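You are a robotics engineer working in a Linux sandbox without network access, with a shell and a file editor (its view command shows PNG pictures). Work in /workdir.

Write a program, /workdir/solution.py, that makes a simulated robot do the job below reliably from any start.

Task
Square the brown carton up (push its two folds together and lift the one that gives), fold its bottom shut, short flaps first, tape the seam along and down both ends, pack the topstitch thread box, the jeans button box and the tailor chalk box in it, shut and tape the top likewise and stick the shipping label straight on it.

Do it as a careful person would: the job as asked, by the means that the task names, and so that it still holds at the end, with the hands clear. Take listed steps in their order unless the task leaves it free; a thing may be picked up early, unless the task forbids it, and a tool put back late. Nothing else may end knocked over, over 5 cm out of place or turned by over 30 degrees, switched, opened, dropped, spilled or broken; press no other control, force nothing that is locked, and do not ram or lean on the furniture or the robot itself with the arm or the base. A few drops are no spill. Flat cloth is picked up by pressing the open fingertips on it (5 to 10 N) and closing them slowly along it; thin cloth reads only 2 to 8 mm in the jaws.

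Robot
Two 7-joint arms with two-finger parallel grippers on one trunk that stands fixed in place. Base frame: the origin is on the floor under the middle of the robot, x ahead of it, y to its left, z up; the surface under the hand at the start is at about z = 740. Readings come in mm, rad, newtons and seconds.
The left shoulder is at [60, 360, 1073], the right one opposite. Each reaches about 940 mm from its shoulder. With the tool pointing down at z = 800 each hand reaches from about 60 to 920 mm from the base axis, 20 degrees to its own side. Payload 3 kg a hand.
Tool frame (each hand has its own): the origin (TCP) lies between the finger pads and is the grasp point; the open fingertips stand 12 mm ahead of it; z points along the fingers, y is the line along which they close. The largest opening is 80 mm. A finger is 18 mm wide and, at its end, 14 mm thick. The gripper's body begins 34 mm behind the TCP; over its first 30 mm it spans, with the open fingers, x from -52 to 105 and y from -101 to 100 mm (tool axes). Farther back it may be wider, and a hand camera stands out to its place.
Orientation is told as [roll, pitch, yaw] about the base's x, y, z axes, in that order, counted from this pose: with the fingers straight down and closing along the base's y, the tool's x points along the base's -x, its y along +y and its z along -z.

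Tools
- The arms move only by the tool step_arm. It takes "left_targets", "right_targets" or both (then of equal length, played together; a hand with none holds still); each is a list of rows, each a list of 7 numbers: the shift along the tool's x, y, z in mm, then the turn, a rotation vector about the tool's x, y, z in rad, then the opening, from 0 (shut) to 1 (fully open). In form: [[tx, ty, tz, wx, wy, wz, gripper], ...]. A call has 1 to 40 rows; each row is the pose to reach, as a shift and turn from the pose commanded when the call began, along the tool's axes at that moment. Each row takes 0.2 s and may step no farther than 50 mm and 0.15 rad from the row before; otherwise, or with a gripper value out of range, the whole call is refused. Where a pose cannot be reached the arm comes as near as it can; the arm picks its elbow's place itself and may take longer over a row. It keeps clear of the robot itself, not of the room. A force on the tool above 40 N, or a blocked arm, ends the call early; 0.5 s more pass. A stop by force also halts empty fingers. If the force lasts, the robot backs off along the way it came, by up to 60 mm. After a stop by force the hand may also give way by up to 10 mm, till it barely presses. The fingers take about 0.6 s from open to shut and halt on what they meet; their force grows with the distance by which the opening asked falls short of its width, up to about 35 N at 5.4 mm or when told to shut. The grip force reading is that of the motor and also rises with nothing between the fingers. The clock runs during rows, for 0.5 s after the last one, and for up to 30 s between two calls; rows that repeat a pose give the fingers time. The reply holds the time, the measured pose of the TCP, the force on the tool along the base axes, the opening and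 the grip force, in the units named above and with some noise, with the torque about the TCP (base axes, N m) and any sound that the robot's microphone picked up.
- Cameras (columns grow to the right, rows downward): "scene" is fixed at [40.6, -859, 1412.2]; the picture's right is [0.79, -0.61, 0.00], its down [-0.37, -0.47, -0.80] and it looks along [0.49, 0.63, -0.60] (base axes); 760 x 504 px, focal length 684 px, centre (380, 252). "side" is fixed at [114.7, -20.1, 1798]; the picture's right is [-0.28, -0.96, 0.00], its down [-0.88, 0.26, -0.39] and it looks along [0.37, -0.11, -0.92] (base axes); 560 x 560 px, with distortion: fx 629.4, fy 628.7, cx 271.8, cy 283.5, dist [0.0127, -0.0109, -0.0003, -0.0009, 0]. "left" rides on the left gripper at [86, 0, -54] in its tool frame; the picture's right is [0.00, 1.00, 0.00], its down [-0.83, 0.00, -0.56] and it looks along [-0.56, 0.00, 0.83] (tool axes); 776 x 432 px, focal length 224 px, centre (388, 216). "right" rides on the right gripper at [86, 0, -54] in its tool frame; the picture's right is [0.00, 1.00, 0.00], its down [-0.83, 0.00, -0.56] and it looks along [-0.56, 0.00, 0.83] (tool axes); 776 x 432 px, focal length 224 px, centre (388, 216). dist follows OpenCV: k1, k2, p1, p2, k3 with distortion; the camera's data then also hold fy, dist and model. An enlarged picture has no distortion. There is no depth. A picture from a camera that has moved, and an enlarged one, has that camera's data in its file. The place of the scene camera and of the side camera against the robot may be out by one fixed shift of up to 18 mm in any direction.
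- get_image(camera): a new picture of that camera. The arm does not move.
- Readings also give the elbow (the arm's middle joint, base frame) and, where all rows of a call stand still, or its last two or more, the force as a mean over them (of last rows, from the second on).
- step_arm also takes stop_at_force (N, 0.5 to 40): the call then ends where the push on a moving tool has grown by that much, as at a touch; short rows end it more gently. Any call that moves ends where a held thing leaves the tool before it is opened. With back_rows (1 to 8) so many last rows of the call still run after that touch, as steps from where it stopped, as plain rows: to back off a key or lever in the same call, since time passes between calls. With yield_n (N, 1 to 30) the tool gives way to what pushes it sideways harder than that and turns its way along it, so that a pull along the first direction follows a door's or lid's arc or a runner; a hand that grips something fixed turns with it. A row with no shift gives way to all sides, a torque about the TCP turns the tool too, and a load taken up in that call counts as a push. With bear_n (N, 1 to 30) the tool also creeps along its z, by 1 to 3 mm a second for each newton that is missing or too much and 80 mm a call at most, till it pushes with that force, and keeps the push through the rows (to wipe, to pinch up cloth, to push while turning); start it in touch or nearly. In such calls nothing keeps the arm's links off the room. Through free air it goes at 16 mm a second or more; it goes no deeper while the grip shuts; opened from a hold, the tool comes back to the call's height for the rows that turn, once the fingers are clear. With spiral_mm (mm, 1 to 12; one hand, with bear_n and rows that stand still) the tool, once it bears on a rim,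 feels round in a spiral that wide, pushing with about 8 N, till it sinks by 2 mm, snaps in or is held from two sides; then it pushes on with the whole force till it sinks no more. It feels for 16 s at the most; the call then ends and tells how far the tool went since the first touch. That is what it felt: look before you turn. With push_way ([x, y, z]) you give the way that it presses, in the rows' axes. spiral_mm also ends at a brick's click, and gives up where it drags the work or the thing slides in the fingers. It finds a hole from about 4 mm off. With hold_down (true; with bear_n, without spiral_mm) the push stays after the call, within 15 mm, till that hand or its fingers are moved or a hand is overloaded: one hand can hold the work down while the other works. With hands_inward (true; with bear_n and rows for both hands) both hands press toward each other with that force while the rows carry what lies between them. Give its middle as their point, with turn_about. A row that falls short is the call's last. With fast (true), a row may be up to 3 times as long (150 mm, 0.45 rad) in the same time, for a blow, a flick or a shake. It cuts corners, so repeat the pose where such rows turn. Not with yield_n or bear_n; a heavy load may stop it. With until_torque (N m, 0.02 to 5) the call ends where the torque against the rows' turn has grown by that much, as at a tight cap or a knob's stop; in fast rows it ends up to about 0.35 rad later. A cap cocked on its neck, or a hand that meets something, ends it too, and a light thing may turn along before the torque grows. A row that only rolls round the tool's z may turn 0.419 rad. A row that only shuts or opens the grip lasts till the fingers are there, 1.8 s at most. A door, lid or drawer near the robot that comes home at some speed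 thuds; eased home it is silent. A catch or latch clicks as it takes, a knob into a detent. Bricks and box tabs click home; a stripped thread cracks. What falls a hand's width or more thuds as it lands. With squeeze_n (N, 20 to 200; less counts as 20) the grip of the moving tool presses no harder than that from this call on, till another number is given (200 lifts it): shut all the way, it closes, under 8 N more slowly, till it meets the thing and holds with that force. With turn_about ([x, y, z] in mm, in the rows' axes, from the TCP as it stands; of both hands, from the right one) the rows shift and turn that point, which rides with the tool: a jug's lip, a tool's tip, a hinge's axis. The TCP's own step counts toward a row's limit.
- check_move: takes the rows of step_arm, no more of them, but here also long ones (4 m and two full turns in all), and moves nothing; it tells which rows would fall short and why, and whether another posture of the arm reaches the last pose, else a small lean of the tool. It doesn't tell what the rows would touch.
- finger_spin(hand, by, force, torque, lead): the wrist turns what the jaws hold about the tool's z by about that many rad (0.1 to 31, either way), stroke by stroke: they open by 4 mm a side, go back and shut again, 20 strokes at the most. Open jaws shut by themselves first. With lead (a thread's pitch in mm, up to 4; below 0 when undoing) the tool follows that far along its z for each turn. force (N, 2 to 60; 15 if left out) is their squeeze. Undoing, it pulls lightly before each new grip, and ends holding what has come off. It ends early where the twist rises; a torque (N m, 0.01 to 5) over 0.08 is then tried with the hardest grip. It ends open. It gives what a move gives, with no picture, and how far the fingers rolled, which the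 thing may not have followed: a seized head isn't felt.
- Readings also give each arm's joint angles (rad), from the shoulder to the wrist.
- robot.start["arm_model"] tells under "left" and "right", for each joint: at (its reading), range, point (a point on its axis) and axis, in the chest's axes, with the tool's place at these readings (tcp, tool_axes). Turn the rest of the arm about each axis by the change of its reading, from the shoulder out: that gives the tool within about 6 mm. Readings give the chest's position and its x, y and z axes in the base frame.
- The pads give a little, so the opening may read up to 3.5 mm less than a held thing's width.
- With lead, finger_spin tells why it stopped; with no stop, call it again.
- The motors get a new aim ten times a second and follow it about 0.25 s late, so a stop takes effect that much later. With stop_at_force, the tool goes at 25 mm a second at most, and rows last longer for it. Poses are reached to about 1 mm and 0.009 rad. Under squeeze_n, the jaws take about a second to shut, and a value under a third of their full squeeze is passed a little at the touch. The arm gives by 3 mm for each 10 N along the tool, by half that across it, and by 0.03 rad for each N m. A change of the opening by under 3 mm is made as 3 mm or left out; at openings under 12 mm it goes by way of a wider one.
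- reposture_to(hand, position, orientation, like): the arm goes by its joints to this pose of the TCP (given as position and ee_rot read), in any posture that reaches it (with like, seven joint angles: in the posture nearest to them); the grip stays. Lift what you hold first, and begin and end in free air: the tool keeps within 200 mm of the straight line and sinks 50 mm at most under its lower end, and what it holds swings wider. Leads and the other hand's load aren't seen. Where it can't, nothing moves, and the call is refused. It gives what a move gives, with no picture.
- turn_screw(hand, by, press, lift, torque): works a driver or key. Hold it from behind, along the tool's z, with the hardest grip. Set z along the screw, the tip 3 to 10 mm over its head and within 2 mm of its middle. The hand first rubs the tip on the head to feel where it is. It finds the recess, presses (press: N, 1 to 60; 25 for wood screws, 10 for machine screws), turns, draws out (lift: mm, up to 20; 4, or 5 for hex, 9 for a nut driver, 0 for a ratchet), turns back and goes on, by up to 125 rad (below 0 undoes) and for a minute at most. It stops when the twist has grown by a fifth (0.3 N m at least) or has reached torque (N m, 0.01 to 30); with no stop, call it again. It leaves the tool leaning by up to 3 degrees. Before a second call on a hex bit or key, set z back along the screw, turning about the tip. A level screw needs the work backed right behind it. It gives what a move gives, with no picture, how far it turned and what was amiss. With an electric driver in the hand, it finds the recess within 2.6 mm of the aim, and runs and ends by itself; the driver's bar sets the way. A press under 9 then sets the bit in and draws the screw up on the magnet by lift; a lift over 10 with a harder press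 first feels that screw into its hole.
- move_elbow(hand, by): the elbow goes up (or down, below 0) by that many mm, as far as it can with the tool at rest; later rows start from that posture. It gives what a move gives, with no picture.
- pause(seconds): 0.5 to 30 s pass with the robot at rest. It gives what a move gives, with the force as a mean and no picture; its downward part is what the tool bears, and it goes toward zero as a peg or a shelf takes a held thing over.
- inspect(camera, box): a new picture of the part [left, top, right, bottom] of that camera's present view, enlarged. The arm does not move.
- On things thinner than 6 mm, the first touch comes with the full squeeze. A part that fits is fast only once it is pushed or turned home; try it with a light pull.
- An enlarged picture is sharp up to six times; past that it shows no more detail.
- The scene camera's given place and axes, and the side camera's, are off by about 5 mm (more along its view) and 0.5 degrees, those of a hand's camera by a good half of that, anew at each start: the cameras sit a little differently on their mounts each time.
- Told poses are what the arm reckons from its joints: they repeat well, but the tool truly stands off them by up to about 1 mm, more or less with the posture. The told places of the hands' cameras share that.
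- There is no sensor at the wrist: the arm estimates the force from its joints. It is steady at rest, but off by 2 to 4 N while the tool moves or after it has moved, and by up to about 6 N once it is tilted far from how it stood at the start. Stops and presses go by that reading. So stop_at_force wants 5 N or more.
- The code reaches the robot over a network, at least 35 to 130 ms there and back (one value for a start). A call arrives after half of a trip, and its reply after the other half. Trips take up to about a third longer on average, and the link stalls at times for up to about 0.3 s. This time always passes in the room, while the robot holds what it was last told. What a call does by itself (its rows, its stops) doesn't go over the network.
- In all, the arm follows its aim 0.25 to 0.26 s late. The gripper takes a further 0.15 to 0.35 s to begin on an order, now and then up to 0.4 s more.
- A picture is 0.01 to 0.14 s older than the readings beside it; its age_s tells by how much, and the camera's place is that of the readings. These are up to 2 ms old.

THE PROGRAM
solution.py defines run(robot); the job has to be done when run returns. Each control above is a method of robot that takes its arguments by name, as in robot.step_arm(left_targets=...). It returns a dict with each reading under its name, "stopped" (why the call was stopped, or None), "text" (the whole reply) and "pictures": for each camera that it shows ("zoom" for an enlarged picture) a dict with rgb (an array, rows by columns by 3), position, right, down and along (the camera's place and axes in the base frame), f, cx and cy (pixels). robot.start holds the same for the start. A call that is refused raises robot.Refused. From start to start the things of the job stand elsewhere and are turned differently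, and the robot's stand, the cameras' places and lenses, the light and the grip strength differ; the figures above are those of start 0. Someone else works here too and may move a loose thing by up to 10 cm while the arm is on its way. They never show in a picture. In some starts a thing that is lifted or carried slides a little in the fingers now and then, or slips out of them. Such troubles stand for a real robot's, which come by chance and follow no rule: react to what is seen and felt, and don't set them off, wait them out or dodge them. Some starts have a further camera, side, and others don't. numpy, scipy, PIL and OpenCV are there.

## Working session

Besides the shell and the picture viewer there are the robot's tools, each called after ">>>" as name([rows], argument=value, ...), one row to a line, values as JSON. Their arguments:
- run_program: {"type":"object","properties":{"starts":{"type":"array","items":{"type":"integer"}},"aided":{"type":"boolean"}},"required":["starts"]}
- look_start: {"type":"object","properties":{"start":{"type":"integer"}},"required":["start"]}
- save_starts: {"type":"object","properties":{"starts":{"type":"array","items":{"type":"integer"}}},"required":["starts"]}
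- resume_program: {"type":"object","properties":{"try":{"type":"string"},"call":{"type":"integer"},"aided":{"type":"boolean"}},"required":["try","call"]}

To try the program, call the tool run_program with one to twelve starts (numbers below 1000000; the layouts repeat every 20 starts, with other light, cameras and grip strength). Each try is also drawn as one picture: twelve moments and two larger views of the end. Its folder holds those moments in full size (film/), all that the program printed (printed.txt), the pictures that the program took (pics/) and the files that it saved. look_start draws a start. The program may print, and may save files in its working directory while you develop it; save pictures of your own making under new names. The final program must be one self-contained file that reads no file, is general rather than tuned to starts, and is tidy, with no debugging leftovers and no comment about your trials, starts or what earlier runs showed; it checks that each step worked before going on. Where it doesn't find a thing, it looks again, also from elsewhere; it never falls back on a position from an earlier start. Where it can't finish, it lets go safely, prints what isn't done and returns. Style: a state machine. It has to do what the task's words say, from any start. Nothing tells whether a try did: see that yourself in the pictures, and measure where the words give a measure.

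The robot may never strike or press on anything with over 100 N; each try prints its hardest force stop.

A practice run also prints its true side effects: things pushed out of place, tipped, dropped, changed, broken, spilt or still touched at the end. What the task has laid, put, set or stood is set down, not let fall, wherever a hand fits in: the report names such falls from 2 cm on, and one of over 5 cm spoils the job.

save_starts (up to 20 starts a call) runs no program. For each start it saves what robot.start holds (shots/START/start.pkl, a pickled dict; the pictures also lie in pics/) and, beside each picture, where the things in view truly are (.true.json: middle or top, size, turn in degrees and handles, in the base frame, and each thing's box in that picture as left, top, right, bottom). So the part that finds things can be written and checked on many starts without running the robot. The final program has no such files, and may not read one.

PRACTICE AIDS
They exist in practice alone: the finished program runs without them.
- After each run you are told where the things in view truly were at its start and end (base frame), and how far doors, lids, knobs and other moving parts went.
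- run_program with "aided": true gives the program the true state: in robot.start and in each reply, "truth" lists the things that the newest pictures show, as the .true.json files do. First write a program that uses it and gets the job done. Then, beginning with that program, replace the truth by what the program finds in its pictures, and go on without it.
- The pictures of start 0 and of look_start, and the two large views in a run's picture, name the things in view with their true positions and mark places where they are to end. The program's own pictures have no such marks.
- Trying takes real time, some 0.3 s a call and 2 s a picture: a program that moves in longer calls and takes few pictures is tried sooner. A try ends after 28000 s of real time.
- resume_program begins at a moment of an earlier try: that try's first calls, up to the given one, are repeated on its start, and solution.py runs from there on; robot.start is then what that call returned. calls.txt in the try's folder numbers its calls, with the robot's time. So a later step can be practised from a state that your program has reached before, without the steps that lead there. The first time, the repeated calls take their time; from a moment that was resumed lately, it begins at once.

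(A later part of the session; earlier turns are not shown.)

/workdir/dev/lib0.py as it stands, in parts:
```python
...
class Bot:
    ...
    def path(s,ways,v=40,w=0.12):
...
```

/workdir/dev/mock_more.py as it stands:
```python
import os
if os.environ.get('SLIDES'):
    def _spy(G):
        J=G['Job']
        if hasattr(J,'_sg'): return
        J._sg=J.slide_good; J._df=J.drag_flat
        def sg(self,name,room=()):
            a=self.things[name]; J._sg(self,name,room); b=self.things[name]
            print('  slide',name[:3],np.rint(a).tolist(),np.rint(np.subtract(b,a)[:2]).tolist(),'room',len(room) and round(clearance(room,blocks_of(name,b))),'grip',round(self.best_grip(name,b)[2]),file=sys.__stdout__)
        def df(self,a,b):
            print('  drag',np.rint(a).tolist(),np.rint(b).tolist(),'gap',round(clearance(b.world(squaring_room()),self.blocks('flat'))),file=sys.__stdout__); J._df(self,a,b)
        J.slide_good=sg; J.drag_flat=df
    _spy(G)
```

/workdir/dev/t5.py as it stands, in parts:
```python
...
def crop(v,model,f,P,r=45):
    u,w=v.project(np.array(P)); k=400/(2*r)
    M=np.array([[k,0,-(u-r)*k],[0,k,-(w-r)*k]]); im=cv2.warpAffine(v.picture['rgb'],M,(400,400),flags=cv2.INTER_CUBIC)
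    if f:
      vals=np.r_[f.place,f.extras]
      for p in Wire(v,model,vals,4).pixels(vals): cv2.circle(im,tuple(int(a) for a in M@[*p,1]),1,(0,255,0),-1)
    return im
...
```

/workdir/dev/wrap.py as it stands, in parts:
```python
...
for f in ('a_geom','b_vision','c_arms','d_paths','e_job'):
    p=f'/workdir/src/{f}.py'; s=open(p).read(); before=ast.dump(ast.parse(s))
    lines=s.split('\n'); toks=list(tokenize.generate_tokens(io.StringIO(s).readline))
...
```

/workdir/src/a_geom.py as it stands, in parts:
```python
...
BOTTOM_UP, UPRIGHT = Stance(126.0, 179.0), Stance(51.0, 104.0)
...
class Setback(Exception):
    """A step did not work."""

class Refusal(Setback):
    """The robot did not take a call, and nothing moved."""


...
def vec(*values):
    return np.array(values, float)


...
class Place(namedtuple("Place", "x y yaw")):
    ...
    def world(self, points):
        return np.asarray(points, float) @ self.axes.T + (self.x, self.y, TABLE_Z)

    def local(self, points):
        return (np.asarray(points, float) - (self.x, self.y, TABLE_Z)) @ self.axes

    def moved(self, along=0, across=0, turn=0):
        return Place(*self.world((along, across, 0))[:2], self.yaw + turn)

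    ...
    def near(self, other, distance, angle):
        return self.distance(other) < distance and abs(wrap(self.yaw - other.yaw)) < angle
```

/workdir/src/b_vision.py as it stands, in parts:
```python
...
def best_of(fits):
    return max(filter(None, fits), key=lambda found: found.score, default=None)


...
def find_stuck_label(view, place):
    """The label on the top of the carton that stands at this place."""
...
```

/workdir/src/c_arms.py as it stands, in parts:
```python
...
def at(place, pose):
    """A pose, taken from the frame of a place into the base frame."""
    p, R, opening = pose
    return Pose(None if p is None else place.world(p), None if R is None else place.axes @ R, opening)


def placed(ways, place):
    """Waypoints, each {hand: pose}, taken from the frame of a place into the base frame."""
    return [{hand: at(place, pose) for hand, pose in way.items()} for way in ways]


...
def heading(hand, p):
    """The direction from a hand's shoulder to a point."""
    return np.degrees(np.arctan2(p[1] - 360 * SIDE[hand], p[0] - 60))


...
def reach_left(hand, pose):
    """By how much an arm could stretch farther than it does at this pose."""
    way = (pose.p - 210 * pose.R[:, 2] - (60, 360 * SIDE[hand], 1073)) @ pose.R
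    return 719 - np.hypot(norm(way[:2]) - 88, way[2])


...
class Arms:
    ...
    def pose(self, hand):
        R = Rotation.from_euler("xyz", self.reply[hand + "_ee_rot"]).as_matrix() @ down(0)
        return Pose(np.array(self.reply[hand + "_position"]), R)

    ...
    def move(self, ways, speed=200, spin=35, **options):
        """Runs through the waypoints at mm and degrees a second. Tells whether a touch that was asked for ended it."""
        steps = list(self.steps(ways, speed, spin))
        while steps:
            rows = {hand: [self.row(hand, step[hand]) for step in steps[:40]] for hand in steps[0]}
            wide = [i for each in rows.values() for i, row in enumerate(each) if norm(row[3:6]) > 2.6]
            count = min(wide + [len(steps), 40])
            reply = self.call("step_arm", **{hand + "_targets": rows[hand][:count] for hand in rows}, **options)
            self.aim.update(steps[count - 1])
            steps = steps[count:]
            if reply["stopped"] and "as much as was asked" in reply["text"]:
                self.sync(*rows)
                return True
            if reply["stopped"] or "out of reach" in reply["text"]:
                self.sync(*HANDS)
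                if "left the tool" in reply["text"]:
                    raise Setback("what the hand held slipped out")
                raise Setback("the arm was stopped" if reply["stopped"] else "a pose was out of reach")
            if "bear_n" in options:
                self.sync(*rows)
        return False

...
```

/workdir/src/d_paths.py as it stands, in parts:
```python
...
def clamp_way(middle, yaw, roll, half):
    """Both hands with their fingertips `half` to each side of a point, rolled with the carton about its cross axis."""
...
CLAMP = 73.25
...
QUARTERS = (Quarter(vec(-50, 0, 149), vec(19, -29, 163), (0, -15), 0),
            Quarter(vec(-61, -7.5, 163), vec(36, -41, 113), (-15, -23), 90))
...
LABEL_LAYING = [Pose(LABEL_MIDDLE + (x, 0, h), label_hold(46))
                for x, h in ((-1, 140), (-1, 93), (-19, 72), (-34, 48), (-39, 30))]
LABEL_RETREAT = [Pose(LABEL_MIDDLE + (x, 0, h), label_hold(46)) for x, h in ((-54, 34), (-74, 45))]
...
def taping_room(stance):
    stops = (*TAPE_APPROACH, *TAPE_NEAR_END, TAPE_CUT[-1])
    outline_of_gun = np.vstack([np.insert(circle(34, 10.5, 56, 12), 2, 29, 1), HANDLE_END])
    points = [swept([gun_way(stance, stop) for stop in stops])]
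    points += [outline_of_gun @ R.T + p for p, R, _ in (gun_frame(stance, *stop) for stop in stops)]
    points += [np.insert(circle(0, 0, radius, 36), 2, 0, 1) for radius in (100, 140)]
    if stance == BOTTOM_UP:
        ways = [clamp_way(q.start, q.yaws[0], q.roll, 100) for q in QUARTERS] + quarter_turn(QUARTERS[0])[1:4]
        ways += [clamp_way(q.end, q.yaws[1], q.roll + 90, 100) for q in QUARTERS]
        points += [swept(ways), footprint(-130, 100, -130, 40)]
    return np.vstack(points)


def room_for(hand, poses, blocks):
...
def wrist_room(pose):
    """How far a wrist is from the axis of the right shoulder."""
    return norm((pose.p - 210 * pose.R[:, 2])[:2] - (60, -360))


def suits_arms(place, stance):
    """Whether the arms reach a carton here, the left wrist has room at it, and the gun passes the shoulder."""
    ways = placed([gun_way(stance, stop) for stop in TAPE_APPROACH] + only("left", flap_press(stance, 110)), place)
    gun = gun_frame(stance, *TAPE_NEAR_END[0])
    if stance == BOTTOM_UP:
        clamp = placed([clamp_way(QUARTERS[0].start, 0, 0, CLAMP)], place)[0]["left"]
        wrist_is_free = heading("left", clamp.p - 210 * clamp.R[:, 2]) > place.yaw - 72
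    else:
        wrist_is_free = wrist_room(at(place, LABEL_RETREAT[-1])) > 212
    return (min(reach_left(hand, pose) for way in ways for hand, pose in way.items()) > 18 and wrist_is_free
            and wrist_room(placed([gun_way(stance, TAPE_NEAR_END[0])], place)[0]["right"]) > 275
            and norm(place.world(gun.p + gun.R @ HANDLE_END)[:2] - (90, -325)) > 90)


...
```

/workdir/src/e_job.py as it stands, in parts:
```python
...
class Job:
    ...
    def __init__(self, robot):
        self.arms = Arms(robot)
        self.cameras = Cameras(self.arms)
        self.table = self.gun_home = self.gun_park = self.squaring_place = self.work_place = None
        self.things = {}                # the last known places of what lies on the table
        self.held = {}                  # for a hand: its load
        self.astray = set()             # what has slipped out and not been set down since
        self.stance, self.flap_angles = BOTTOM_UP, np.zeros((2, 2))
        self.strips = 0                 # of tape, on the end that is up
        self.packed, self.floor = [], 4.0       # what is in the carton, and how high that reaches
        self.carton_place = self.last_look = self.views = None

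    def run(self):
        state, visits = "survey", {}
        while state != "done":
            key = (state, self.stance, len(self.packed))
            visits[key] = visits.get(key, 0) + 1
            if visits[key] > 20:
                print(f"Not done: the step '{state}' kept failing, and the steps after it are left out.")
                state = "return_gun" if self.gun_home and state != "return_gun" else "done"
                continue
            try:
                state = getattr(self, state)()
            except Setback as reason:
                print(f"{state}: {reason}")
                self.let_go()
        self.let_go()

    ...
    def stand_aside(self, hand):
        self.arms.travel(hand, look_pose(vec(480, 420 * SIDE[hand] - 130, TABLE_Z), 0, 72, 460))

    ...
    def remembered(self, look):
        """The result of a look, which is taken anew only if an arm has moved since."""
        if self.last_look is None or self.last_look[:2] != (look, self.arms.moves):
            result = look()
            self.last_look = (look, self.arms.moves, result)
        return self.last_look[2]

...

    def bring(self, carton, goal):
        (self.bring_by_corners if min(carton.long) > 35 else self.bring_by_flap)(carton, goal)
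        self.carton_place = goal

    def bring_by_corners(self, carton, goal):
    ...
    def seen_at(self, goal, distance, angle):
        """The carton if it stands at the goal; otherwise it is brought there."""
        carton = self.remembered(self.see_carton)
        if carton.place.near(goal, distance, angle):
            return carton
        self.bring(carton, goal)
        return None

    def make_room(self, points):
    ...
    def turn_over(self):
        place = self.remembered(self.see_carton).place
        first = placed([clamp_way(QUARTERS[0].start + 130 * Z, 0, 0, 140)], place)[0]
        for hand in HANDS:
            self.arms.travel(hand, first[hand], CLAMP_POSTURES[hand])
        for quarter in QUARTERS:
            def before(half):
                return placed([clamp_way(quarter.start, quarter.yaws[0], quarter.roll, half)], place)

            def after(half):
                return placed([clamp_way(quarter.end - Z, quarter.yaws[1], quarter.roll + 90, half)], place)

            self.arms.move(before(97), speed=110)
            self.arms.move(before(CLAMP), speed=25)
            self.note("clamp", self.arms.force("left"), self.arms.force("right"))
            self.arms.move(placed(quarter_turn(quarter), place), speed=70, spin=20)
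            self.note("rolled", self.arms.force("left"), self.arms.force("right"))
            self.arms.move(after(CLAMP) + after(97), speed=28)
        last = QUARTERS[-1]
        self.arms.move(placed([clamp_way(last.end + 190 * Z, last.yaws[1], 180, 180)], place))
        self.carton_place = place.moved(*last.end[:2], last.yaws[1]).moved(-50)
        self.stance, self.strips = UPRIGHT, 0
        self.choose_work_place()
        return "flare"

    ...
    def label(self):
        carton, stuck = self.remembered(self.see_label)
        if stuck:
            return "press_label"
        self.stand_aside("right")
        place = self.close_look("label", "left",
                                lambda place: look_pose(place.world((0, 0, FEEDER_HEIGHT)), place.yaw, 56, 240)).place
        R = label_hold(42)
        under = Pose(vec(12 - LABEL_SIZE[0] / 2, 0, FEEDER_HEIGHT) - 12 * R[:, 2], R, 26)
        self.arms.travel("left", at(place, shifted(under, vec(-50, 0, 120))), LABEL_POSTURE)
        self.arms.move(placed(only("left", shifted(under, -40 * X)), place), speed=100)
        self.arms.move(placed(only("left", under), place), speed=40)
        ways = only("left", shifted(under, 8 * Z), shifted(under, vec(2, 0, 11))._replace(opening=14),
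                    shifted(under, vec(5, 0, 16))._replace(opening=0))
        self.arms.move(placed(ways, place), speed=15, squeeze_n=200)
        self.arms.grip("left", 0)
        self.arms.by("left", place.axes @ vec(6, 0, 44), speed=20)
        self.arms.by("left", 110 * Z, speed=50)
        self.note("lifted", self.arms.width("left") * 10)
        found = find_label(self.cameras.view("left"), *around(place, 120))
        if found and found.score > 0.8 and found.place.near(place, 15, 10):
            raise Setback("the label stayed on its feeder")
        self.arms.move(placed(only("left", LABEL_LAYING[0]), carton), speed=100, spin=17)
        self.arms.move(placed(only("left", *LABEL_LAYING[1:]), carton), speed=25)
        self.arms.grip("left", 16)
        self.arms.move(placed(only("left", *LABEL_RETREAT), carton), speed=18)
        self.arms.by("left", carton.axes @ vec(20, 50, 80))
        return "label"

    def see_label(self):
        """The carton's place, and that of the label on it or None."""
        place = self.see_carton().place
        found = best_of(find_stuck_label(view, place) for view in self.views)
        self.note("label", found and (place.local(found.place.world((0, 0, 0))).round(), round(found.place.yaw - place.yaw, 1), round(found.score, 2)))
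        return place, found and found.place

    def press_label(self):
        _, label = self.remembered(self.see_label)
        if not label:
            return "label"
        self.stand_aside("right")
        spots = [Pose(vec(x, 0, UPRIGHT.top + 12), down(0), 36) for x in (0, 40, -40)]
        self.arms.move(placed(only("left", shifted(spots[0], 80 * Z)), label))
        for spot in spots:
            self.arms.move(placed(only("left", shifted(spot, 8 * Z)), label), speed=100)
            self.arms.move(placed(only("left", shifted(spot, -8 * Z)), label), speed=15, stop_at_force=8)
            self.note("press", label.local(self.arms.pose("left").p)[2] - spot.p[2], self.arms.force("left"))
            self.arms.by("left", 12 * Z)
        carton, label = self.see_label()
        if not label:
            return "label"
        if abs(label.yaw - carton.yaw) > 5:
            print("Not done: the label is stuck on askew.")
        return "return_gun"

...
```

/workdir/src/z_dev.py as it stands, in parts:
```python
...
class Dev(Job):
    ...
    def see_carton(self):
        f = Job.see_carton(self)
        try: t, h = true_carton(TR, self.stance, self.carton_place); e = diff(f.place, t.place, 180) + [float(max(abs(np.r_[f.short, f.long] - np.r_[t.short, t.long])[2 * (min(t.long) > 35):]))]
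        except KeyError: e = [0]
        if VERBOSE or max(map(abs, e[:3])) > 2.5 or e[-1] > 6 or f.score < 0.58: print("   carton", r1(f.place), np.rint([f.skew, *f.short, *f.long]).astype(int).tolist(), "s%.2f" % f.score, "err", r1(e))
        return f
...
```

```bash
cd /workdir; cat > /tmp/fix.py <<'E'
def sub(f,*pairs):
    p=f'/workdir/src/{f}.py'; s=open(p).read()
    for a,b in pairs:
        assert s.count(a)==1,(f,a,s.count(a)); s=s.replace(a,b)
    open(p,'w').write(s)
sub('a_geom',('''class Refusal(Setback):
''','''class OutOfReach(Setback):
    """An arm fell short of a pose."""


class Refusal(OutOfReach):
'''))
sub('c_arms',('''                raise Setback("the arm was stopped" if reply["stopped"] else "a pose was out of reach")''',
'''                raise Setback("the arm was stopped") if reply["stopped"] else OutOfReach("a pose was out of reach")'''))
sub('d_paths',('''def suits_arms(place, stance):''','''def wrist_is_free(place, stance, slack=0):
    """Whether the left wrist has room to turn a carton over here or, once it is upright, to label it."""
    if stance == UPRIGHT:
        return wrist_room(at(place, LABEL_RETREAT[-1])) > 212
    clamp = placed([clamp_way(QUARTERS[0].start, 0, 0, CLAMP)], place)[0]["left"]
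    return heading("left", clamp.p - 210 * clamp.R[:, 2]) > place.yaw - 72 - slack


def suits_arms(place, stance):'''),
('''    if stance == BOTTOM_UP:
        clamp = placed([clamp_way(QUARTERS[0].start, 0, 0, CLAMP)], place)[0]["left"]
        wrist_is_free = heading("left", clamp.p - 210 * clamp.R[:, 2]) > place.yaw - 72
    else:
        wrist_is_free = wrist_room(at(place, LABEL_RETREAT[-1])) > 212
    return (min(reach_left(hand, pose) for way in ways for hand, pose in way.items()) > 18 and wrist_is_free
''','''    return (min(reach_left(hand, pose) for way in ways for hand, pose in way.items()) > 18
            and wrist_is_free(place, stance)
'''))
sub('e_job',
('''        self.carton_place = self.last_look = self.views = None
''','''        self.cramped = False            # whether an arm has fallen short since the carton was last moved
        self.carton_place = self.last_look = self.views = None
'''),
('''                print(f"{state}: {reason}")
''','''                print(f"{state}: {reason}")
                self.cramped |= isinstance(reason, OutOfReach)
'''),
('''    def bring(self, carton, goal):
        (self.bring_by_corners if min(carton.long) > 35 else self.bring_by_flap)(carton, goal)
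        self.carton_place = goal
''','''    def bring(self, carton, goal):
        (self.bring_by_corners if min(carton.long) > 35 else self.bring_by_flap)(carton, goal)
        self.carton_place, self.cramped = goal, False
'''),
('''        """The carton if it stands at the goal; otherwise it is brought there."""
        carton = self.remembered(self.see_carton)
        if carton.place.near(goal, distance, angle):''','''        """The carton if it stands near enough to the goal; otherwise it is brought there."""
        carton = self.remembered(self.see_carton)
        if carton.place.near(goal, *((5, 1.5) if self.cramped else (distance, angle))):'''),
('''        place = self.remembered(self.see_carton).place
        first = placed''','''        carton = self.remembered(self.see_carton)
        if self.cramped or not wrist_is_free(carton.place, BOTTOM_UP, slack=3):
            self.bring(carton, self.work_place.moved(turn=-3))
            return "turn_over"
        place = carton.place
        first = placed'''),
('''        if stuck:
            return "press_label"
        self.stand_aside("right")
''','''        if stuck:
            return "press_label"
        if not wrist_is_free(carton.place, UPRIGHT):
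            self.bring(carton, self.work_place.moved(10))
            return "label"
        self.stand_aside("right")
'''),
('LABEL_LAYING[0]), carton)','LABEL_LAYING[0]), carton.place)'),
('*LABEL_LAYING[1:]), carton)','*LABEL_LAYING[1:]), carton.place)'),
('*LABEL_RETREAT), carton)','*LABEL_RETREAT), carton.place)'),
('carton.axes @ vec(20, 50, 80)','carton.place.axes @ vec(20, 50, 80)'),
('''        """The carton's place, and that of the label on it or None."""
        place = self.see_carton().place
        found = best_of(find_stuck_label(view, place) for view in self.views)
''','''        """The carton, and the place of the label on it or None."""
        carton = self.see_carton()
        found = best_of(find_stuck_label(view, carton.place) for view in self.views)
'''),
('(place.local(found.place.world((0, 0, 0))).round(), round(found.place.yaw - place.yaw, 1)','(carton.place.local(found.place.world((0, 0, 0))).round(), round(found.place.yaw - carton.place.yaw, 1)'),
('        return place, found and found.place','        return carton, found and found.place'),
('abs(label.yaw - carton.yaw)','abs(label.yaw - carton.place.yaw)'),
)
E
python3 /tmp/fix.py; grep -n "see_label\|Refusal" dev/mock*.py src/*.py | cut -c1-140; ls runs/092_start88/pics | head -8; ls runs/092_start88/pics | grep png | tr '\n' ' '
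```

```text
src/a_geom.py:42:class Refusal(OutOfReach):
src/c_arms.py:78:            raise Refusal(f"{control} was refused: {refusal}") from None
src/c_arms.py:172:        except Refusal:
src/e_job.py:217:        except Refusal:
src/e_job.py:897:        carton, stuck = self.remembered(self.see_label)
src/e_job.py:928:    def see_label(self):
src/e_job.py:936:        _, label = self.remembered(self.see_label)
src/e_job.py:947:        carton, label = self.see_label()
000_left.json
000_left.png
000_right.json
000_right.png
000_scene.json
000_scene.png
000_side.json
000_side.png
000_left.png 000_right.png 000_scene.png 000_side.png 008_right.png 011_zoom.png 014_zoom.png 015_right.png 020_zoom.png 024_zoom.png 027_zoom.png 044_zoom.png 048_zoom.png 069_zoom.png 070_zoom.png 084_zoom.png 085_zoom.png 111_zoom.png 112_zoom.png 128_zoom.png 129_zoom.png 141_zoom.png 142_zoom.png 161_zoom.png 162_zoom.png 172_zoom.png 173_zoom.png 176_zoom.png 179_zoom.png 223_zoom.png 224_zoom.png 228_zoom.png 230_zoom.png 233_zoom.png 234_zoom.png 252_zoom.png 253_zoom.png 264_zoom.png 265_zoom.png 282_zoom.png 283_zoom.png 286_zoom.png 300_left.png 304_zoom.png 305_zoom.png 309_zoom.png 322_left.png 327_zoom.png 328_zoom.png 331_zoom.png 346_left.png 350_zoom.png 351_zoom.png 361_zoom.png 362_zoom.png 378_zoom.png 379_zoom.png 389_zoom.png 390_zoom.png 392_zoom.png 395_zoom.png 438_zoom.png 439_zoom.png 442_zoom.png 445_zoom.png 449_zoom.png 450_zoom.png 453_zoom.png 465_left.png 476_zoom.png 477_zoom.png 494_zoom.png 495_zoom.png 498_zoom.png 512_zoom.png 
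```

```bash
cd /workdir; cat > dev/proof.py <<'E'
import sys,glob,re,os
from PIL import Image,ImageDraw
rows=[]
for d in sorted(sum((glob.glob('/workdir/runs/%s_start*'%r) for r in sys.argv[1].split(',')),[]),key=lambda d:int(d.split('start')[1])):
    if len(sys.argv)>2 and d.split('start')[1] not in sys.argv[2].split(','): continue
    N=sorted(int(os.path.basename(f)[:3]) for f in glob.glob(d+'/pics/*_zoom.png')); ch=[]
    for i in range(1,len(N)-3):
        if N[i+1]==N[i]+1 and N[i]-N[i-1]>36 and 1<N[i+2]-N[i+1]<6 and 1<N[i+3]-N[i+2]<5: ch.append([N[i+1],N[i+2],N[i+3]])
    pairs=[N[i] for i in range(1,len(N)) if N[i]==N[i-1]+1]
    cells=(ch[0] if ch else [None]*3)+(ch[-1] if len(ch)>1 else [None]*3)+[pairs[-1]]
    rows.append((d,cells,len(ch)))
W,H=200,150
im=Image.new('RGB',(W*7,H*len(rows)))
for r,(d,cells,k) in enumerate(rows):
    for c,n in enumerate(cells):
        if n is None: continue
        p=Image.open(d+'/pics/%03d_zoom.png'%n).convert('RGB'); w,h=p.size
        if c in(0,3,6): p=p.crop((w*.18,h*.12,w*.82,h*.85))
        p.thumbnail((W,H)); im.paste(p,(c*W,r*H))
    ImageDraw.Draw(im).text((2,r*H+2),d.split('_')[-1]+' x%d'%k,fill=(0,255,0))
im.save('/workdir/v/a.png')
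E
python3 dev/proof.py 092; dev/build; python3 dev/mock.py 7,0,0 11,0.02,1 | cut -c1-200
```

```text
7 0.0 0 ok [] ['[458]END t=0 calls=466 fails=[]']
11 0.02 1 ok [] ["ce_flat', 'tape', 'pack', 'pack', 'pack', 'label', 'label']"]
```

View /workdir/v/a.png

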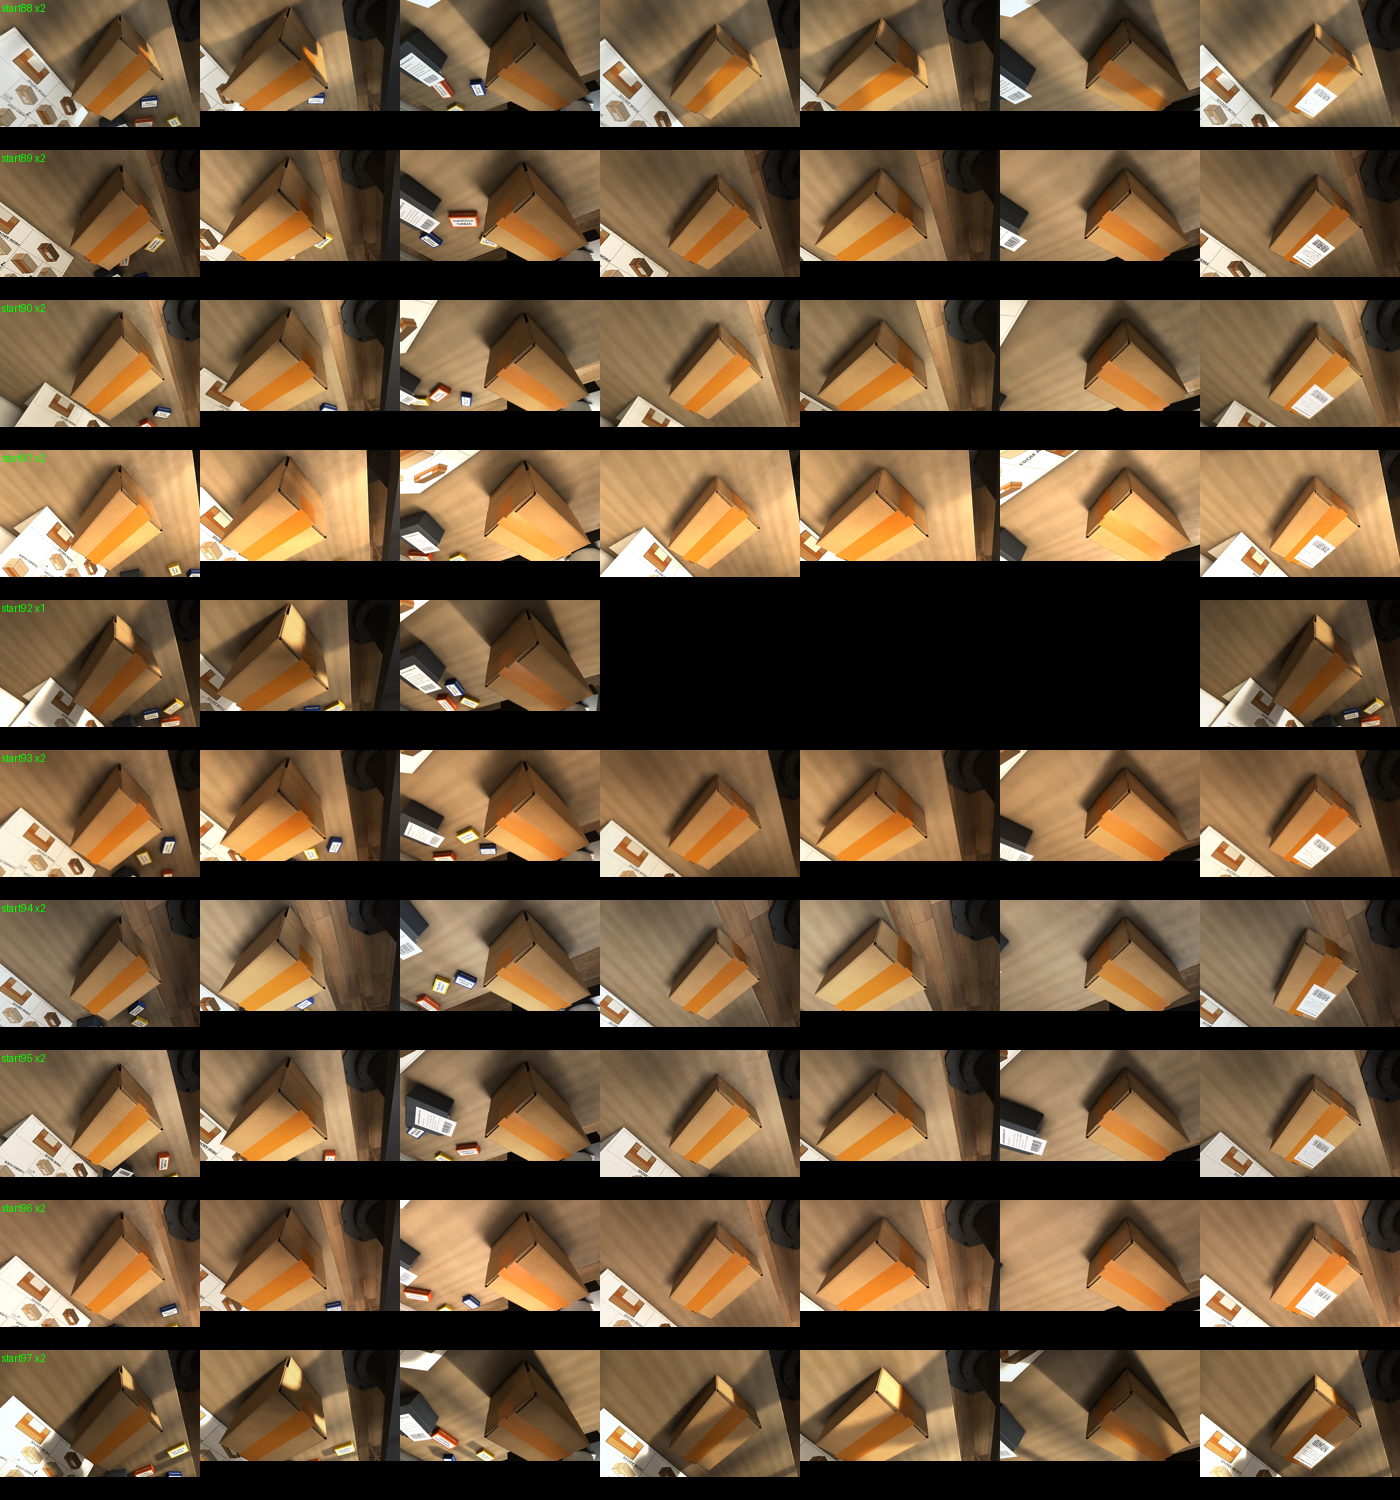

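```bash
cd /workdir; dev/build final; python3 dev/lint.py
```

```text
(no output)
```

>>> run_program(starts=[92,98,99,100,101,102,103,104,105,106,107,112])

```text
start 92: the program ran to its end; ended at 987 s after 464 calls; force stops 0; side effects: none; picture: runs/095_start92/film.png
truly, at the start (base frame, mm): brown carton middle [450.0, -178.0, 742.0], turned -75.0 degrees; topstitch thread box middle [414.0, 174.0, 757.0], turned 166.0 degrees; brown carton inside top [407.0, -189.0, 818.0], turned -75.0 degrees; jeans button box middle [483.0, 68.0, 755.0], turned 170.0 degrees; tailor chalk box middle [375.0, 71.0, 752.0], turned -152.0 degrees; shipping label middle [603.0, 91.0, 815.0], turned -94.0 degrees; brown carton back wall middle [489.0, -322.0, 751.0], turned to 178.0 degrees (shut 90.0, open 0.0); brown carton right wall middle [498.0, -357.0, 744.0], turned to 2.0 degrees (shut 90.0, open 0.0); brown carton back bottom flap middle [403.0, -345.0, 751.0], turned to 0.0 degrees (shut 90.0, open 0.0); brown carton back top flap middle [574.0, -300.0, 751.0], turned to 0.0 degrees (shut 90.0, open 0.0); brown carton right bottom flap middle [415.0, -378.0, 744.0], turned to -0.0 degrees (shut 90.0, open 0.0); brown carton right top flap middle [580.0, -335.0, 744.0], turned to -0.0 degrees (shut 90.0, open 0.0); label feeder middle [629.0, 89.0, 777.0], turned -94.0 degrees; brown carton left wall middle [441.0, -144.0, 748.0], turned to 2.0 degrees (shut 90.0, open 0.0); brown carton front bottom flap middle [364.0, -200.0, 742.0], turned to 0.0 degrees (shut 90.0, open 0.0); brown carton front top flap middle [536.0, -155.0, 742.0], turned to 0.0 degrees (shut 90.0, open 0.0)
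truly, at the end (base frame, mm): brown carton middle [516.0, -357.0, 792.0], turned -158.0 degrees; topstitch thread box middle [484.0, -285.0, 760.0], turned 112.0 degrees; brown carton inside top [488.0, -285.0, 748.0], turned -158.0 degrees; jeans button box middle [484.0, -285.0, 816.0], turned 112.0 degrees; tailor chalk box middle [486.0, -286.0, 789.0], turned 113.0 degrees; shipping label middle [504.0, -240.0, 845.0], turned -69.0 degrees; brown carton front top flap middle [502.0, -321.0, 843.0], turned to 90.4 degrees (shut 90.0, open 0.0); red tape gun middle [520.0, -517.0, 769.0], turned 15.0 degrees; brown carton right top flap middle [415.0, -312.0, 835.0], turned to 96.0 degrees (shut 90.0, open 0.0); brown carton right wall middle [381.0, -328.0, 792.0], turned to 87.5 degrees (shut 90.0, open 0.0); brown carton back top flap middle [468.0, -252.0, 843.0], turned to 90.4 degrees (shut 90.0, open 0.0); brown carton left top flap middle [554.0, -261.0, 836.0], turned to 94.2 degrees (shut 90.0, open 0.0); brown carton front bottom flap middle [502.0, -321.0, 742.0], turned to 90.0 degrees (shut 90.0, open 0.0); brown carton left wall middle [589.0, -245.0, 792.0], turned to 87.5 degrees (shut 90.0, open 0.0); brown carton back wall middle [454.0, -216.0, 792.0], turned to 92.5 degrees (shut 90.0, open 0.0); brown carton left bottom flap middle [554.0, -261.0, 746.0], turned to 90.3 degrees (shut 90.0, open 0.0)
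truly, parts that move: brown carton back wall turns from 90 (shut) to 0 (open) degrees: 178 at the start, 45 to 178 on the way, 92.5 at the end; brown carton right wall turns from 90 (shut) to 0 (open) degrees: 2 at the start, 2 to 135 on the way, 87.5 at the end; brown carton back bottom flap turns from 90 (shut) to 0 (open) degrees: 0 at the start, -2.1 to 90.5 on the way, 90 at the end; brown carton back top flap turns from 90 (shut) to 0 (open) degrees: 0 at the start, -74.4 to 90.5 on the way, 90.4 at the end; brown carton right bottom flap turns from 90 (shut) to 0 (open) degrees: -0 at the start, -0 to 163.7 on the way, 93 at the end; brown carton right top flap turns from 90 (shut) to 0 (open) degrees: -0 at the start, -0 to 163.3 on the way, 96 at the end; brown carton left wall turns from 90 (shut) to 0 (open) degrees: 2 at the start, 2 to 135 on the way, 87.5 at the end; brown carton front bottom flap turns from 90 (shut) to 0 (open) degrees: 0 at the start, 0 to 90.4 on the way, 90 at the end
pack: the fingers missed the topstitch thread box

start 98: the program ran to its end; ended at 1228 s after 555 calls; force stops 0; side effects: none; picture: runs/095_start98/film.png
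truly, at the start (base frame, mm): brown carton middle [346.0, -50.0, 742.0], turned -87.0 degrees; topstitch thread box middle [487.0, 326.0, 757.0], turned 90.0 degrees; brown carton inside top [301.0, -53.0, 818.0], turned -87.0 degrees; jeans button box middle [377.0, 271.0, 755.0], turned -122.0 degrees; tailor chalk box middle [394.0, 134.0, 752.0], turned 82.0 degrees; shipping label middle [596.0, 195.0, 815.0], turned -79.0 degrees; brown carton back top flap middle [442.0, -195.0, 751.0], turned to 0.0 degrees (shut 90.0, open 0.0); label feeder middle [621.0, 200.0, 777.0], turned -79.0 degrees; brown carton front top flap middle [435.0, -46.0, 742.0], turned to 0.0 degrees (shut 90.0, open 0.0); carton leaflet middle [733.0, -147.0, 873.0], turned -94.0 degrees; brown carton left top flap middle [429.0, -11.0, 748.0], turned to 0.0 degrees (shut 90.0, open 0.0); brown carton right top flap middle [440.0, -231.0, 744.0], turned to -0.0 degrees (shut 90.0, open 0.0); brown carton back wall middle [354.0, -200.0, 751.0], turned to 178.0 degrees (shut 90.0, open 0.0); brown carton left wall middle [344.0, -15.0, 748.0], turned to 2.0 degrees (shut 90.0, open 0.0); brown carton right wall middle [355.0, -235.0, 744.0], turned to 2.0 degrees (shut 90.0, open 0.0); brown carton back bottom flap middle [265.0, -205.0, 751.0], turned to 0.0 degrees (shut 90.0, open 0.0)
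truly, at the end (base frame, mm): brown carton middle [478.0, -354.0, 792.0], turned -156.0 degrees; topstitch thread box middle [445.0, -285.0, 760.0], turned -66.0 degrees; brown carton inside top [446.0, -284.0, 748.0], turned -156.0 degrees; jeans button box middle [444.0, -286.0, 816.0], turned 115.0 degrees; tailor chalk box middle [444.0, -284.0, 789.0], turned -65.0 degrees; shipping label middle [461.0, -238.0, 845.0], turned -66.0 degrees; brown carton front top flap middle [462.0, -320.0, 843.0], turned to 90.4 degrees (shut 90.0, open 0.0); brown carton right top flap middle [375.0, -315.0, 835.0], turned to 96.3 degrees (shut 90.0, open 0.0); red tape gun middle [515.0, -473.0, 769.0], turned 3.0 degrees; brown carton back top flap middle [425.0, -252.0, 843.0], turned to 90.4 degrees (shut 90.0, open 0.0); brown carton left top flap middle [511.0, -257.0, 835.0], turned to 95.8 degrees (shut 90.0, open 0.0); brown carton right wall middle [341.0, -331.0, 792.0], turned to 87.5 degrees (shut 90.0, open 0.0); brown carton front bottom flap middle [462.0, -320.0, 742.0], turned to 90.0 degrees (shut 90.0, open 0.0); brown carton right bottom flap middle [376.0, -314.0, 748.0], turned to 94.2 degrees (shut 90.0, open 0.0); brown carton left wall middle [545.0, -240.0, 792.0], turned to 87.5 degrees (shut 90.0, open 0.0); brown carton back wall middle [409.0, -217.0, 792.0], turned to 92.5 degrees (shut 90.0, open 0.0)
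truly, parts that move: brown carton back top flap turns from 90 (shut) to 0 (open) degrees: 0 at the start, -74 to 90.5 on the way, 90.4 at the end; brown carton front top flap turns from 90 (shut) to 0 (open) degrees: 0 at the start, -73.8 to 90.5 on the way, 90.4 at the end; brown carton left top flap turns from 90 (shut) to 0 (open) degrees: 0 at the start, 0 to 163.3 on the way, 95.8 at the end; brown carton right top flap turns from 90 (shut) to 0 (open) degrees: -0 at the start, -0 to 163.5 on the way, 96.3 at the end; brown carton back wall turns from 90 (shut) to 0 (open) degrees: 178 at the start, 45.1 to 178 on the way, 92.5 at the end; brown carton left wall turns from 90 (shut) to 0 (open) degrees: 2 at the start, 2 to 134.9 on the way, 87.5 at the end; brown carton right wall turns from 90 (shut) to 0 (open) degrees: 2 at the start, 2 to 134.9 on the way, 87.5 at the end; brown carton back bottom flap turns from 90 (shut) to 0 (open) degrees: 0 at the start, -2.1 to 90.5 on the way, 90 at the end
Not done: the tape holds the flaps, but it does not seem to run all the way.

start 99: the program ran to its end; ended at 1049 s after 474 calls; force stops 0; side effects: none; picture: runs/095_start99/film.png
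truly, at the start (base frame, mm): brown carton middle [434.0, -261.0, 742.0], turned -71.0 degrees; topstitch thread box middle [506.0, 96.0, 757.0], turned 133.0 degrees; brown carton inside top [392.0, -276.0, 818.0], turned -71.0 degrees; jeans button box middle [509.0, -16.0, 755.0], turned 13.0 degrees; tailor chalk box middle [380.0, 49.0, 752.0], turned 167.0 degrees; shipping label middle [620.0, 108.0, 815.0], turned -94.0 degrees; label feeder middle [646.0, 107.0, 777.0], turned -94.0 degrees; brown carton back top flap middle [568.0, -373.0, 751.0], turned to 0.0 degrees (shut 90.0, open 0.0); brown carton back wall middle [484.0, -403.0, 751.0], turned to 178.0 degrees (shut 90.0, open 0.0); brown carton right wall middle [496.0, -436.0, 744.0], turned to 2.0 degrees (shut 90.0, open 0.0); brown carton back bottom flap middle [400.0, -432.0, 751.0], turned to 0.0 degrees (shut 90.0, open 0.0); brown carton front top flap middle [518.0, -232.0, 742.0], turned to 0.0 degrees (shut 90.0, open 0.0); brown carton right bottom flap middle [415.0, -464.0, 744.0], turned to -0.0 degrees (shut 90.0, open 0.0); brown carton left top flap middle [502.0, -200.0, 748.0], turned to 0.0 degrees (shut 90.0, open 0.0); brown carton left wall middle [422.0, -228.0, 748.0], turned to 2.0 degrees (shut 90.0, open 0.0); brown carton front bottom flap middle [350.0, -291.0, 742.0], turned to 0.0 degrees (shut 90.0, open 0.0)
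truly, at the end (base frame, mm): brown carton middle [507.0, -365.0, 792.0], turned -161.0 degrees; topstitch thread box middle [480.0, -287.0, 761.0], turned -72.0 degrees; brown carton inside top [482.0, -293.0, 748.0], turned -161.0 degrees; jeans button box middle [479.0, -291.0, 817.0], turned -70.0 degrees; tailor chalk box middle [478.0, -291.0, 790.0], turned 109.0 degrees; shipping label middle [503.0, -247.0, 845.0], turned -71.0 degrees; red tape gun middle [544.0, -649.0, 769.0], turned 26.0 degrees; brown carton front top flap middle [495.0, -329.0, 843.0], turned to 90.4 degrees (shut 90.0, open 0.0); brown carton right top flap middle [409.0, -316.0, 835.0], turned to 96.8 degrees (shut 90.0, open 0.0)
truly, parts that move: brown carton back top flap turns from 90 (shut) to 0 (open) degrees: 0 at the start, -74.1 to 90.5 on the way, 90.5 at the end; brown carton back wall turns from 90 (shut) to 0 (open) degrees: 178 at the start, 45 to 178 on the way, 92.6 at the end; brown carton right wall turns from 90 (shut) to 0 (open) degrees: 2 at the start, 2 to 135 on the way, 87.4 at the end; brown carton back bottom flap turns from 90 (shut) to 0 (open) degrees: 0 at the start, -2.1 to 90.4 on the way, 90 at the end; brown carton front top flap turns from 90 (shut) to 0 (open) degrees: 0 at the start, -73.3 to 90.4 on the way, 90.4 at the end; brown carton right bottom flap turns from 90 (shut) to 0 (open) degrees: -0 at the start, -0 to 160.5 on the way, 91.3 at the end; brown carton left top flap turns from 90 (shut) to 0 (open) degrees: 0 at the start, 0 to 161.7 on the way, 94.9 at the end; brown carton left wall turns from 90 (shut) to 0 (open) degrees: 2 at the start, 2 to 135 on the way, 87.4 at the end
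pack: the fingers came down on something

start 100: the program ran to its end; ended at 1041 s after 481 calls; force stops 0; side effects: none; picture: runs/095_start100/film.png
truly, at the start (base frame, mm): brown carton middle [402.0, -168.0, 742.0], turned -87.0 degrees; topstitch thread box middle [355.0, 170.0, 757.0], turned 100.0 degrees; brown carton inside top [358.0, -170.0, 818.0], turned -87.0 degrees; jeans button box middle [499.0, 114.0, 755.0], turned -80.0 degrees; tailor chalk box middle [446.0, 3.0, 752.0], turned 171.0 degrees; shipping label middle [582.0, -14.0, 815.0], turned -92.0 degrees; brown carton back top flap middle [498.0, -313.0, 751.0], turned to 0.0 degrees (shut 90.0, open 0.0); brown carton right top flap middle [496.0, -349.0, 744.0], turned to -0.0 degrees (shut 90.0, open 0.0); brown carton back wall middle [409.0, -318.0, 751.0], turned to 178.0 degrees (shut 90.0, open 0.0); brown carton right wall middle [411.0, -353.0, 744.0], turned to 2.0 degrees (shut 90.0, open 0.0); label feeder middle [608.0, -15.0, 777.0], turned -92.0 degrees; brown carton front top flap middle [491.0, -164.0, 742.0], turned to 0.0 degrees (shut 90.0, open 0.0); brown carton back bottom flap middle [321.0, -322.0, 751.0], turned to 0.0 degrees (shut 90.0, open 0.0); brown carton right bottom flap middle [326.0, -357.0, 744.0], turned to -0.0 degrees (shut 90.0, open 0.0); red tape gun middle [522.0, -564.0, 769.0], turned 0.0 degrees; brown carton left top flap middle [485.0, -129.0, 748.0], turned to 0.0 degrees (shut 90.0, open 0.0)
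truly, at the end (base frame, mm): brown carton middle [507.0, -365.0, 792.0], turned -159.0 degrees; topstitch thread box middle [478.0, -293.0, 760.0], turned -69.0 degrees; jeans button box middle [478.0, -294.0, 816.0], turned 110.0 degrees; tailor chalk box middle [479.0, -293.0, 789.0], turned 111.0 degrees; shipping label middle [501.0, -243.0, 845.0], turned -69.0 degrees; red tape gun middle [522.0, -561.0, 769.0], turned 0.0 degrees; brown carton front top flap middle [494.0, -329.0, 843.0], turned to 90.4 degrees (shut 90.0, open 0.0); brown carton right top flap middle [408.0, -318.0, 835.0], turned to 96.6 degrees (shut 90.0, open 0.0); brown carton right wall middle [373.0, -333.0, 792.0], turned to 87.4 degrees (shut 90.0, open 0.0); brown carton back top flap middle [461.0, -259.0, 843.0], turned to 90.4 degrees (shut 90.0, open 0.0); brown carton left top flap middle [547.0, -269.0, 835.0], turned to 95.7 degrees (shut 90.0, open 0.0); brown carton front bottom flap middle [494.0, -329.0, 742.0], turned to 90.0 degrees (shut 90.0, open 0.0)
truly, parts that move: brown carton back top flap turns from 90 (shut) to 0 (open) degrees: 0 at the start, -75.2 to 90.5 on the way, 90.4 at the end; brown carton right top flap turns from 90 (shut) to 0 (open) degrees: -0 at the start, -0.2 to 163.7 on the way, 96.6 at the end; brown carton back wall turns from 90 (shut) to 0 (open) degrees: 178 at the start, 45 to 178 on the way, 92.6 at the end; brown carton right wall turns from 90 (shut) to 0 (open) degrees: 2 at the start, 2 to 135 on the way, 87.4 at the end; brown carton front top flap turns from 90 (shut) to 0 (open) degrees: 0 at the start, -74.1 to 90.5 on the way, 90.4 at the end; brown carton back bottom flap turns from 90 (shut) to 0 (open) degrees: 0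 at the start, -2 to 90.5 on the way, 90 at the end; brown carton right bottom flap turns from 90 (shut) to 0 (open) degrees: -0 at the start, -0 to 165.2 on the way, 94 at the end; brown carton left top flap turns from 90 (shut) to 0 (open) degrees: 0 at the start, 0 to 162.9 on the way, 95.7 at the end
return_gun: what the hand held slipped out

start 101: the program ran to its end; ended at 1097 s after 515 calls; force stops 0; side effects: none; picture: runs/095_start101/film.png
truly, at the start (base frame, mm): brown carton middle [440.0, -229.0, 742.0], turned -103.0 degrees; topstitch thread box middle [494.0, 25.0, 757.0], turned -117.0 degrees; brown carton inside top [396.0, -220.0, 818.0], turned -103.0 degrees; jeans button box middle [375.0, -14.0, 755.0], turned -141.0 degrees; tailor chalk box middle [469.0, 181.0, 752.0], turned -109.0 degrees; shipping label middle [612.0, 140.0, 815.0], turned -117.0 degrees; label feeder middle [635.0, 128.0, 777.0], turned -117.0 degrees; brown carton back top flap middle [494.0, -395.0, 751.0], turned to 0.0 degrees (shut 90.0, open 0.0); brown carton front top flap middle [526.0, -249.0, 742.0], turned to 0.0 degrees (shut 90.0, open 0.0); brown carton left top flap middle [530.0, -214.0, 748.0], turned to 0.0 degrees (shut 90.0, open 0.0); brown carton back wall middle [407.0, -376.0, 751.0], turned to 178.0 degrees (shut 90.0, open 0.0); brown carton left wall middle [447.0, -195.0, 748.0], turned to 2.0 degrees (shut 90.0, open 0.0); brown carton right top flap middle [482.0, -428.0, 744.0], turned to -0.0 degrees (shut 90.0, open 0.0); brown carton right wall middle [399.0, -410.0, 744.0], turned to 2.0 degrees (shut 90.0, open 0.0); brown carton back bottom flap middle [320.0, -356.0, 751.0], turned to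 0.0 degrees (shut 90.0, open 0.0); brown carton left bottom flap middle [364.0, -177.0, 748.0], turned to 0.0 degrees (shut 90.0, open 0.0)
truly, at the end (base frame, mm): brown carton middle [508.0, -360.0, 792.0], turned -158.0 degrees; brown carton inside top [479.0, -288.0, 748.0], turned -158.0 degrees; jeans button box middle [482.0, -302.0, 816.0], turned 112.0 degrees; tailor chalk box middle [482.0, -295.0, 789.0], turned 112.0 degrees; shipping label middle [498.0, -240.0, 845.0], turned -68.0 degrees; red tape gun middle [544.0, -613.0, 769.0], turned 30.0 degrees; brown carton front top flap middle [493.0, -324.0, 843.0], turned to 90.4 degrees (shut 90.0, open 0.0); brown carton right top flap middle [407.0, -316.0, 835.0], turned to 96.2 degrees (shut 90.0, open 0.0); label feeder middle [635.0, 128.0, 777.0], turned -117.0 degrees; brown carton right wall middle [372.0, -332.0, 792.0], turned to 87.5 degrees (shut 90.0, open 0.0); brown carton left top flap middle [545.0, -263.0, 837.0], turned to 93.9 degrees (shut 90.0, open 0.0)
truly, parts that move: brown carton back top flap turns from 90 (shut) to 0 (open) degrees: 0 at the start, -74.4 to 90.5 on the way, 90.4 at the end; brown carton front top flap turns from 90 (shut) to 0 (open) degrees: 0 at the start, -73.3 to 90.4 on the way, 90.4 at the end; brown carton left top flap turns from 90 (shut) to 0 (open) degrees: 0 at the start, 0 to 160.5 on the way, 93.9 at the end; brown carton back wall turns from 90 (shut) to 0 (open) degrees: 178 at the start, 45.2 to 178 on the way, 92.5 at the end; brown carton left wall turns from 90 (shut) to 0 (open) degrees: 2 at the start, 2 to 134.8 on the way, 87.5 at the end; brown carton right top flap turns from 90 (shut) to 0 (open) degrees: -0 at the start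, -0.2 to 163.7 on the way, 96.2 at the end; brown carton right wall turns from 90 (shut) to 0 (open) degrees: 2 at the start, 2 to 134.8 on the way, 87.5 at the end; brown carton back bottom flap turns from 90 (shut) to 0 (open) degrees: 0 at the start, -2.1 to 90.5 on the way, 90 at the end
tape: what the hand held slipped out

start 102: the program ran to its end; ended at 1009 s after 459 calls; force stops 0; side effects: none; picture: runs/095_start102/film.png
truly, at the start (base frame, mm): brown carton middle [460.0, -181.0, 742.0], turned -90.0 degrees; topstitch thread box middle [519.0, -17.0, 757.0], turned 168.0 degrees; brown carton inside top [416.0, -181.0, 818.0], turned -90.0 degrees; jeans button box middle [390.0, -15.0, 755.0], turned -4.0 degrees; tailor chalk box middle [554.0, 108.0, 752.0], turned -10.0 degrees; shipping label middle [645.0, 30.0, 815.0], turned -90.0 degrees; brown carton right top flap middle [543.0, -367.0, 744.0], turned to -0.0 degrees (shut 90.0, open 0.0); brown carton right wall middle [459.0, -366.0, 744.0], turned to 2.0 degrees (shut 90.0, open 0.0); brown carton back top flap middle [548.0, -332.0, 751.0], turned to 0.0 degrees (shut 90.0, open 0.0); brown carton back wall middle [459.0, -331.0, 751.0], turned to 178.0 degrees (shut 90.0, open 0.0); label feeder middle [671.0, 30.0, 777.0], turned -90.0 degrees; brown carton right bottom flap middle [374.0, -366.0, 744.0], turned to -0.0 degrees (shut 90.0, open 0.0); brown carton back bottom flap middle [370.0, -330.0, 751.0], turned to 0.0 degrees (shut 90.0, open 0.0); red tape gun middle [519.0, -621.0, 769.0], turned 10.0 degrees; brown carton front top flap middle [549.0, -182.0, 742.0], turned to 0.0 degrees (shut 90.0, open 0.0); brown carton left top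 flap middle [545.0, -147.0, 748.0], turned to 0.0 degrees (shut 90.0, open 0.0)
truly, at the end (base frame, mm): brown carton middle [519.0, -362.0, 792.0], turned -159.0 degrees; topstitch thread box middle [488.0, -291.0, 760.0], turned 111.0 degrees; brown carton inside top [492.0, -290.0, 748.0], turned -159.0 degrees; jeans button box middle [486.0, -290.0, 816.0], turned -69.0 degrees; tailor chalk box middle [488.0, -289.0, 789.0], turned -69.0 degrees; shipping label middle [509.0, -246.0, 845.0], turned -70.0 degrees; red tape gun middle [520.0, -620.0, 769.0], turned 10.0 degrees; brown carton front top flap middle [505.0, -326.0, 843.0], turned to 90.4 degrees (shut 90.0, open 0.0); brown carton right top flap middle [419.0, -316.0, 834.0], turned to 98.1 degrees (shut 90.0, open 0.0); brown carton right wall middle [384.0, -330.0, 792.0], turned to 87.5 degrees (shut 90.0, open 0.0); brown carton back top flap middle [472.0, -256.0, 843.0], turned to 90.5 degrees (shut 90.0, open 0.0); brown carton left top flap middle [558.0, -267.0, 835.0], turned to 96.0 degrees (shut 90.0, open 0.0)
truly, parts that move: brown carton right top flap turns from 90 (shut) to 0 (open) degrees: -0 at the start, -0.4 to 166.5 on the way, 98.1 at the end; brown carton right wall turns from 90 (shut) to 0 (open) degrees: 2 at the start, 2 to 134.9 on the way, 87.5 at the end; brown carton back top flap turns from 90 (shut) to 0 (open) degrees: 0 at the start, -74.5 to 90.5 on the way, 90.5 at the end; brown carton back wall turns from 90 (shut) to 0 (open) degrees: 178 at the start, 45.1 to 178 on the way, 92.5 at the end; brown carton right bottom flap turns from 90 (shut) to 0 (open) degrees: -0 at the start, -0 to 162 on the way, 92.1 at the end; brown carton back bottom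 flap turns from 90 (shut) to 0 (open) degrees: 0 at the start, -2.1 to 90.4 on the way, 90 at the end; brown carton front top flap turns from 90 (shut) to 0 (open) degrees: 0 at the start, -73.7 to 90.5 on the way, 90.4 at the end; brown carton left top flap turns from 90 (shut) to 0 (open) degrees: 0 at the start, 0 to 163.7 on the way, 96 at the end

start 103: the program ran to its end; ended at 1113 s after 534 calls; force stops 0; side effects: none; picture: runs/095_start103/film.png
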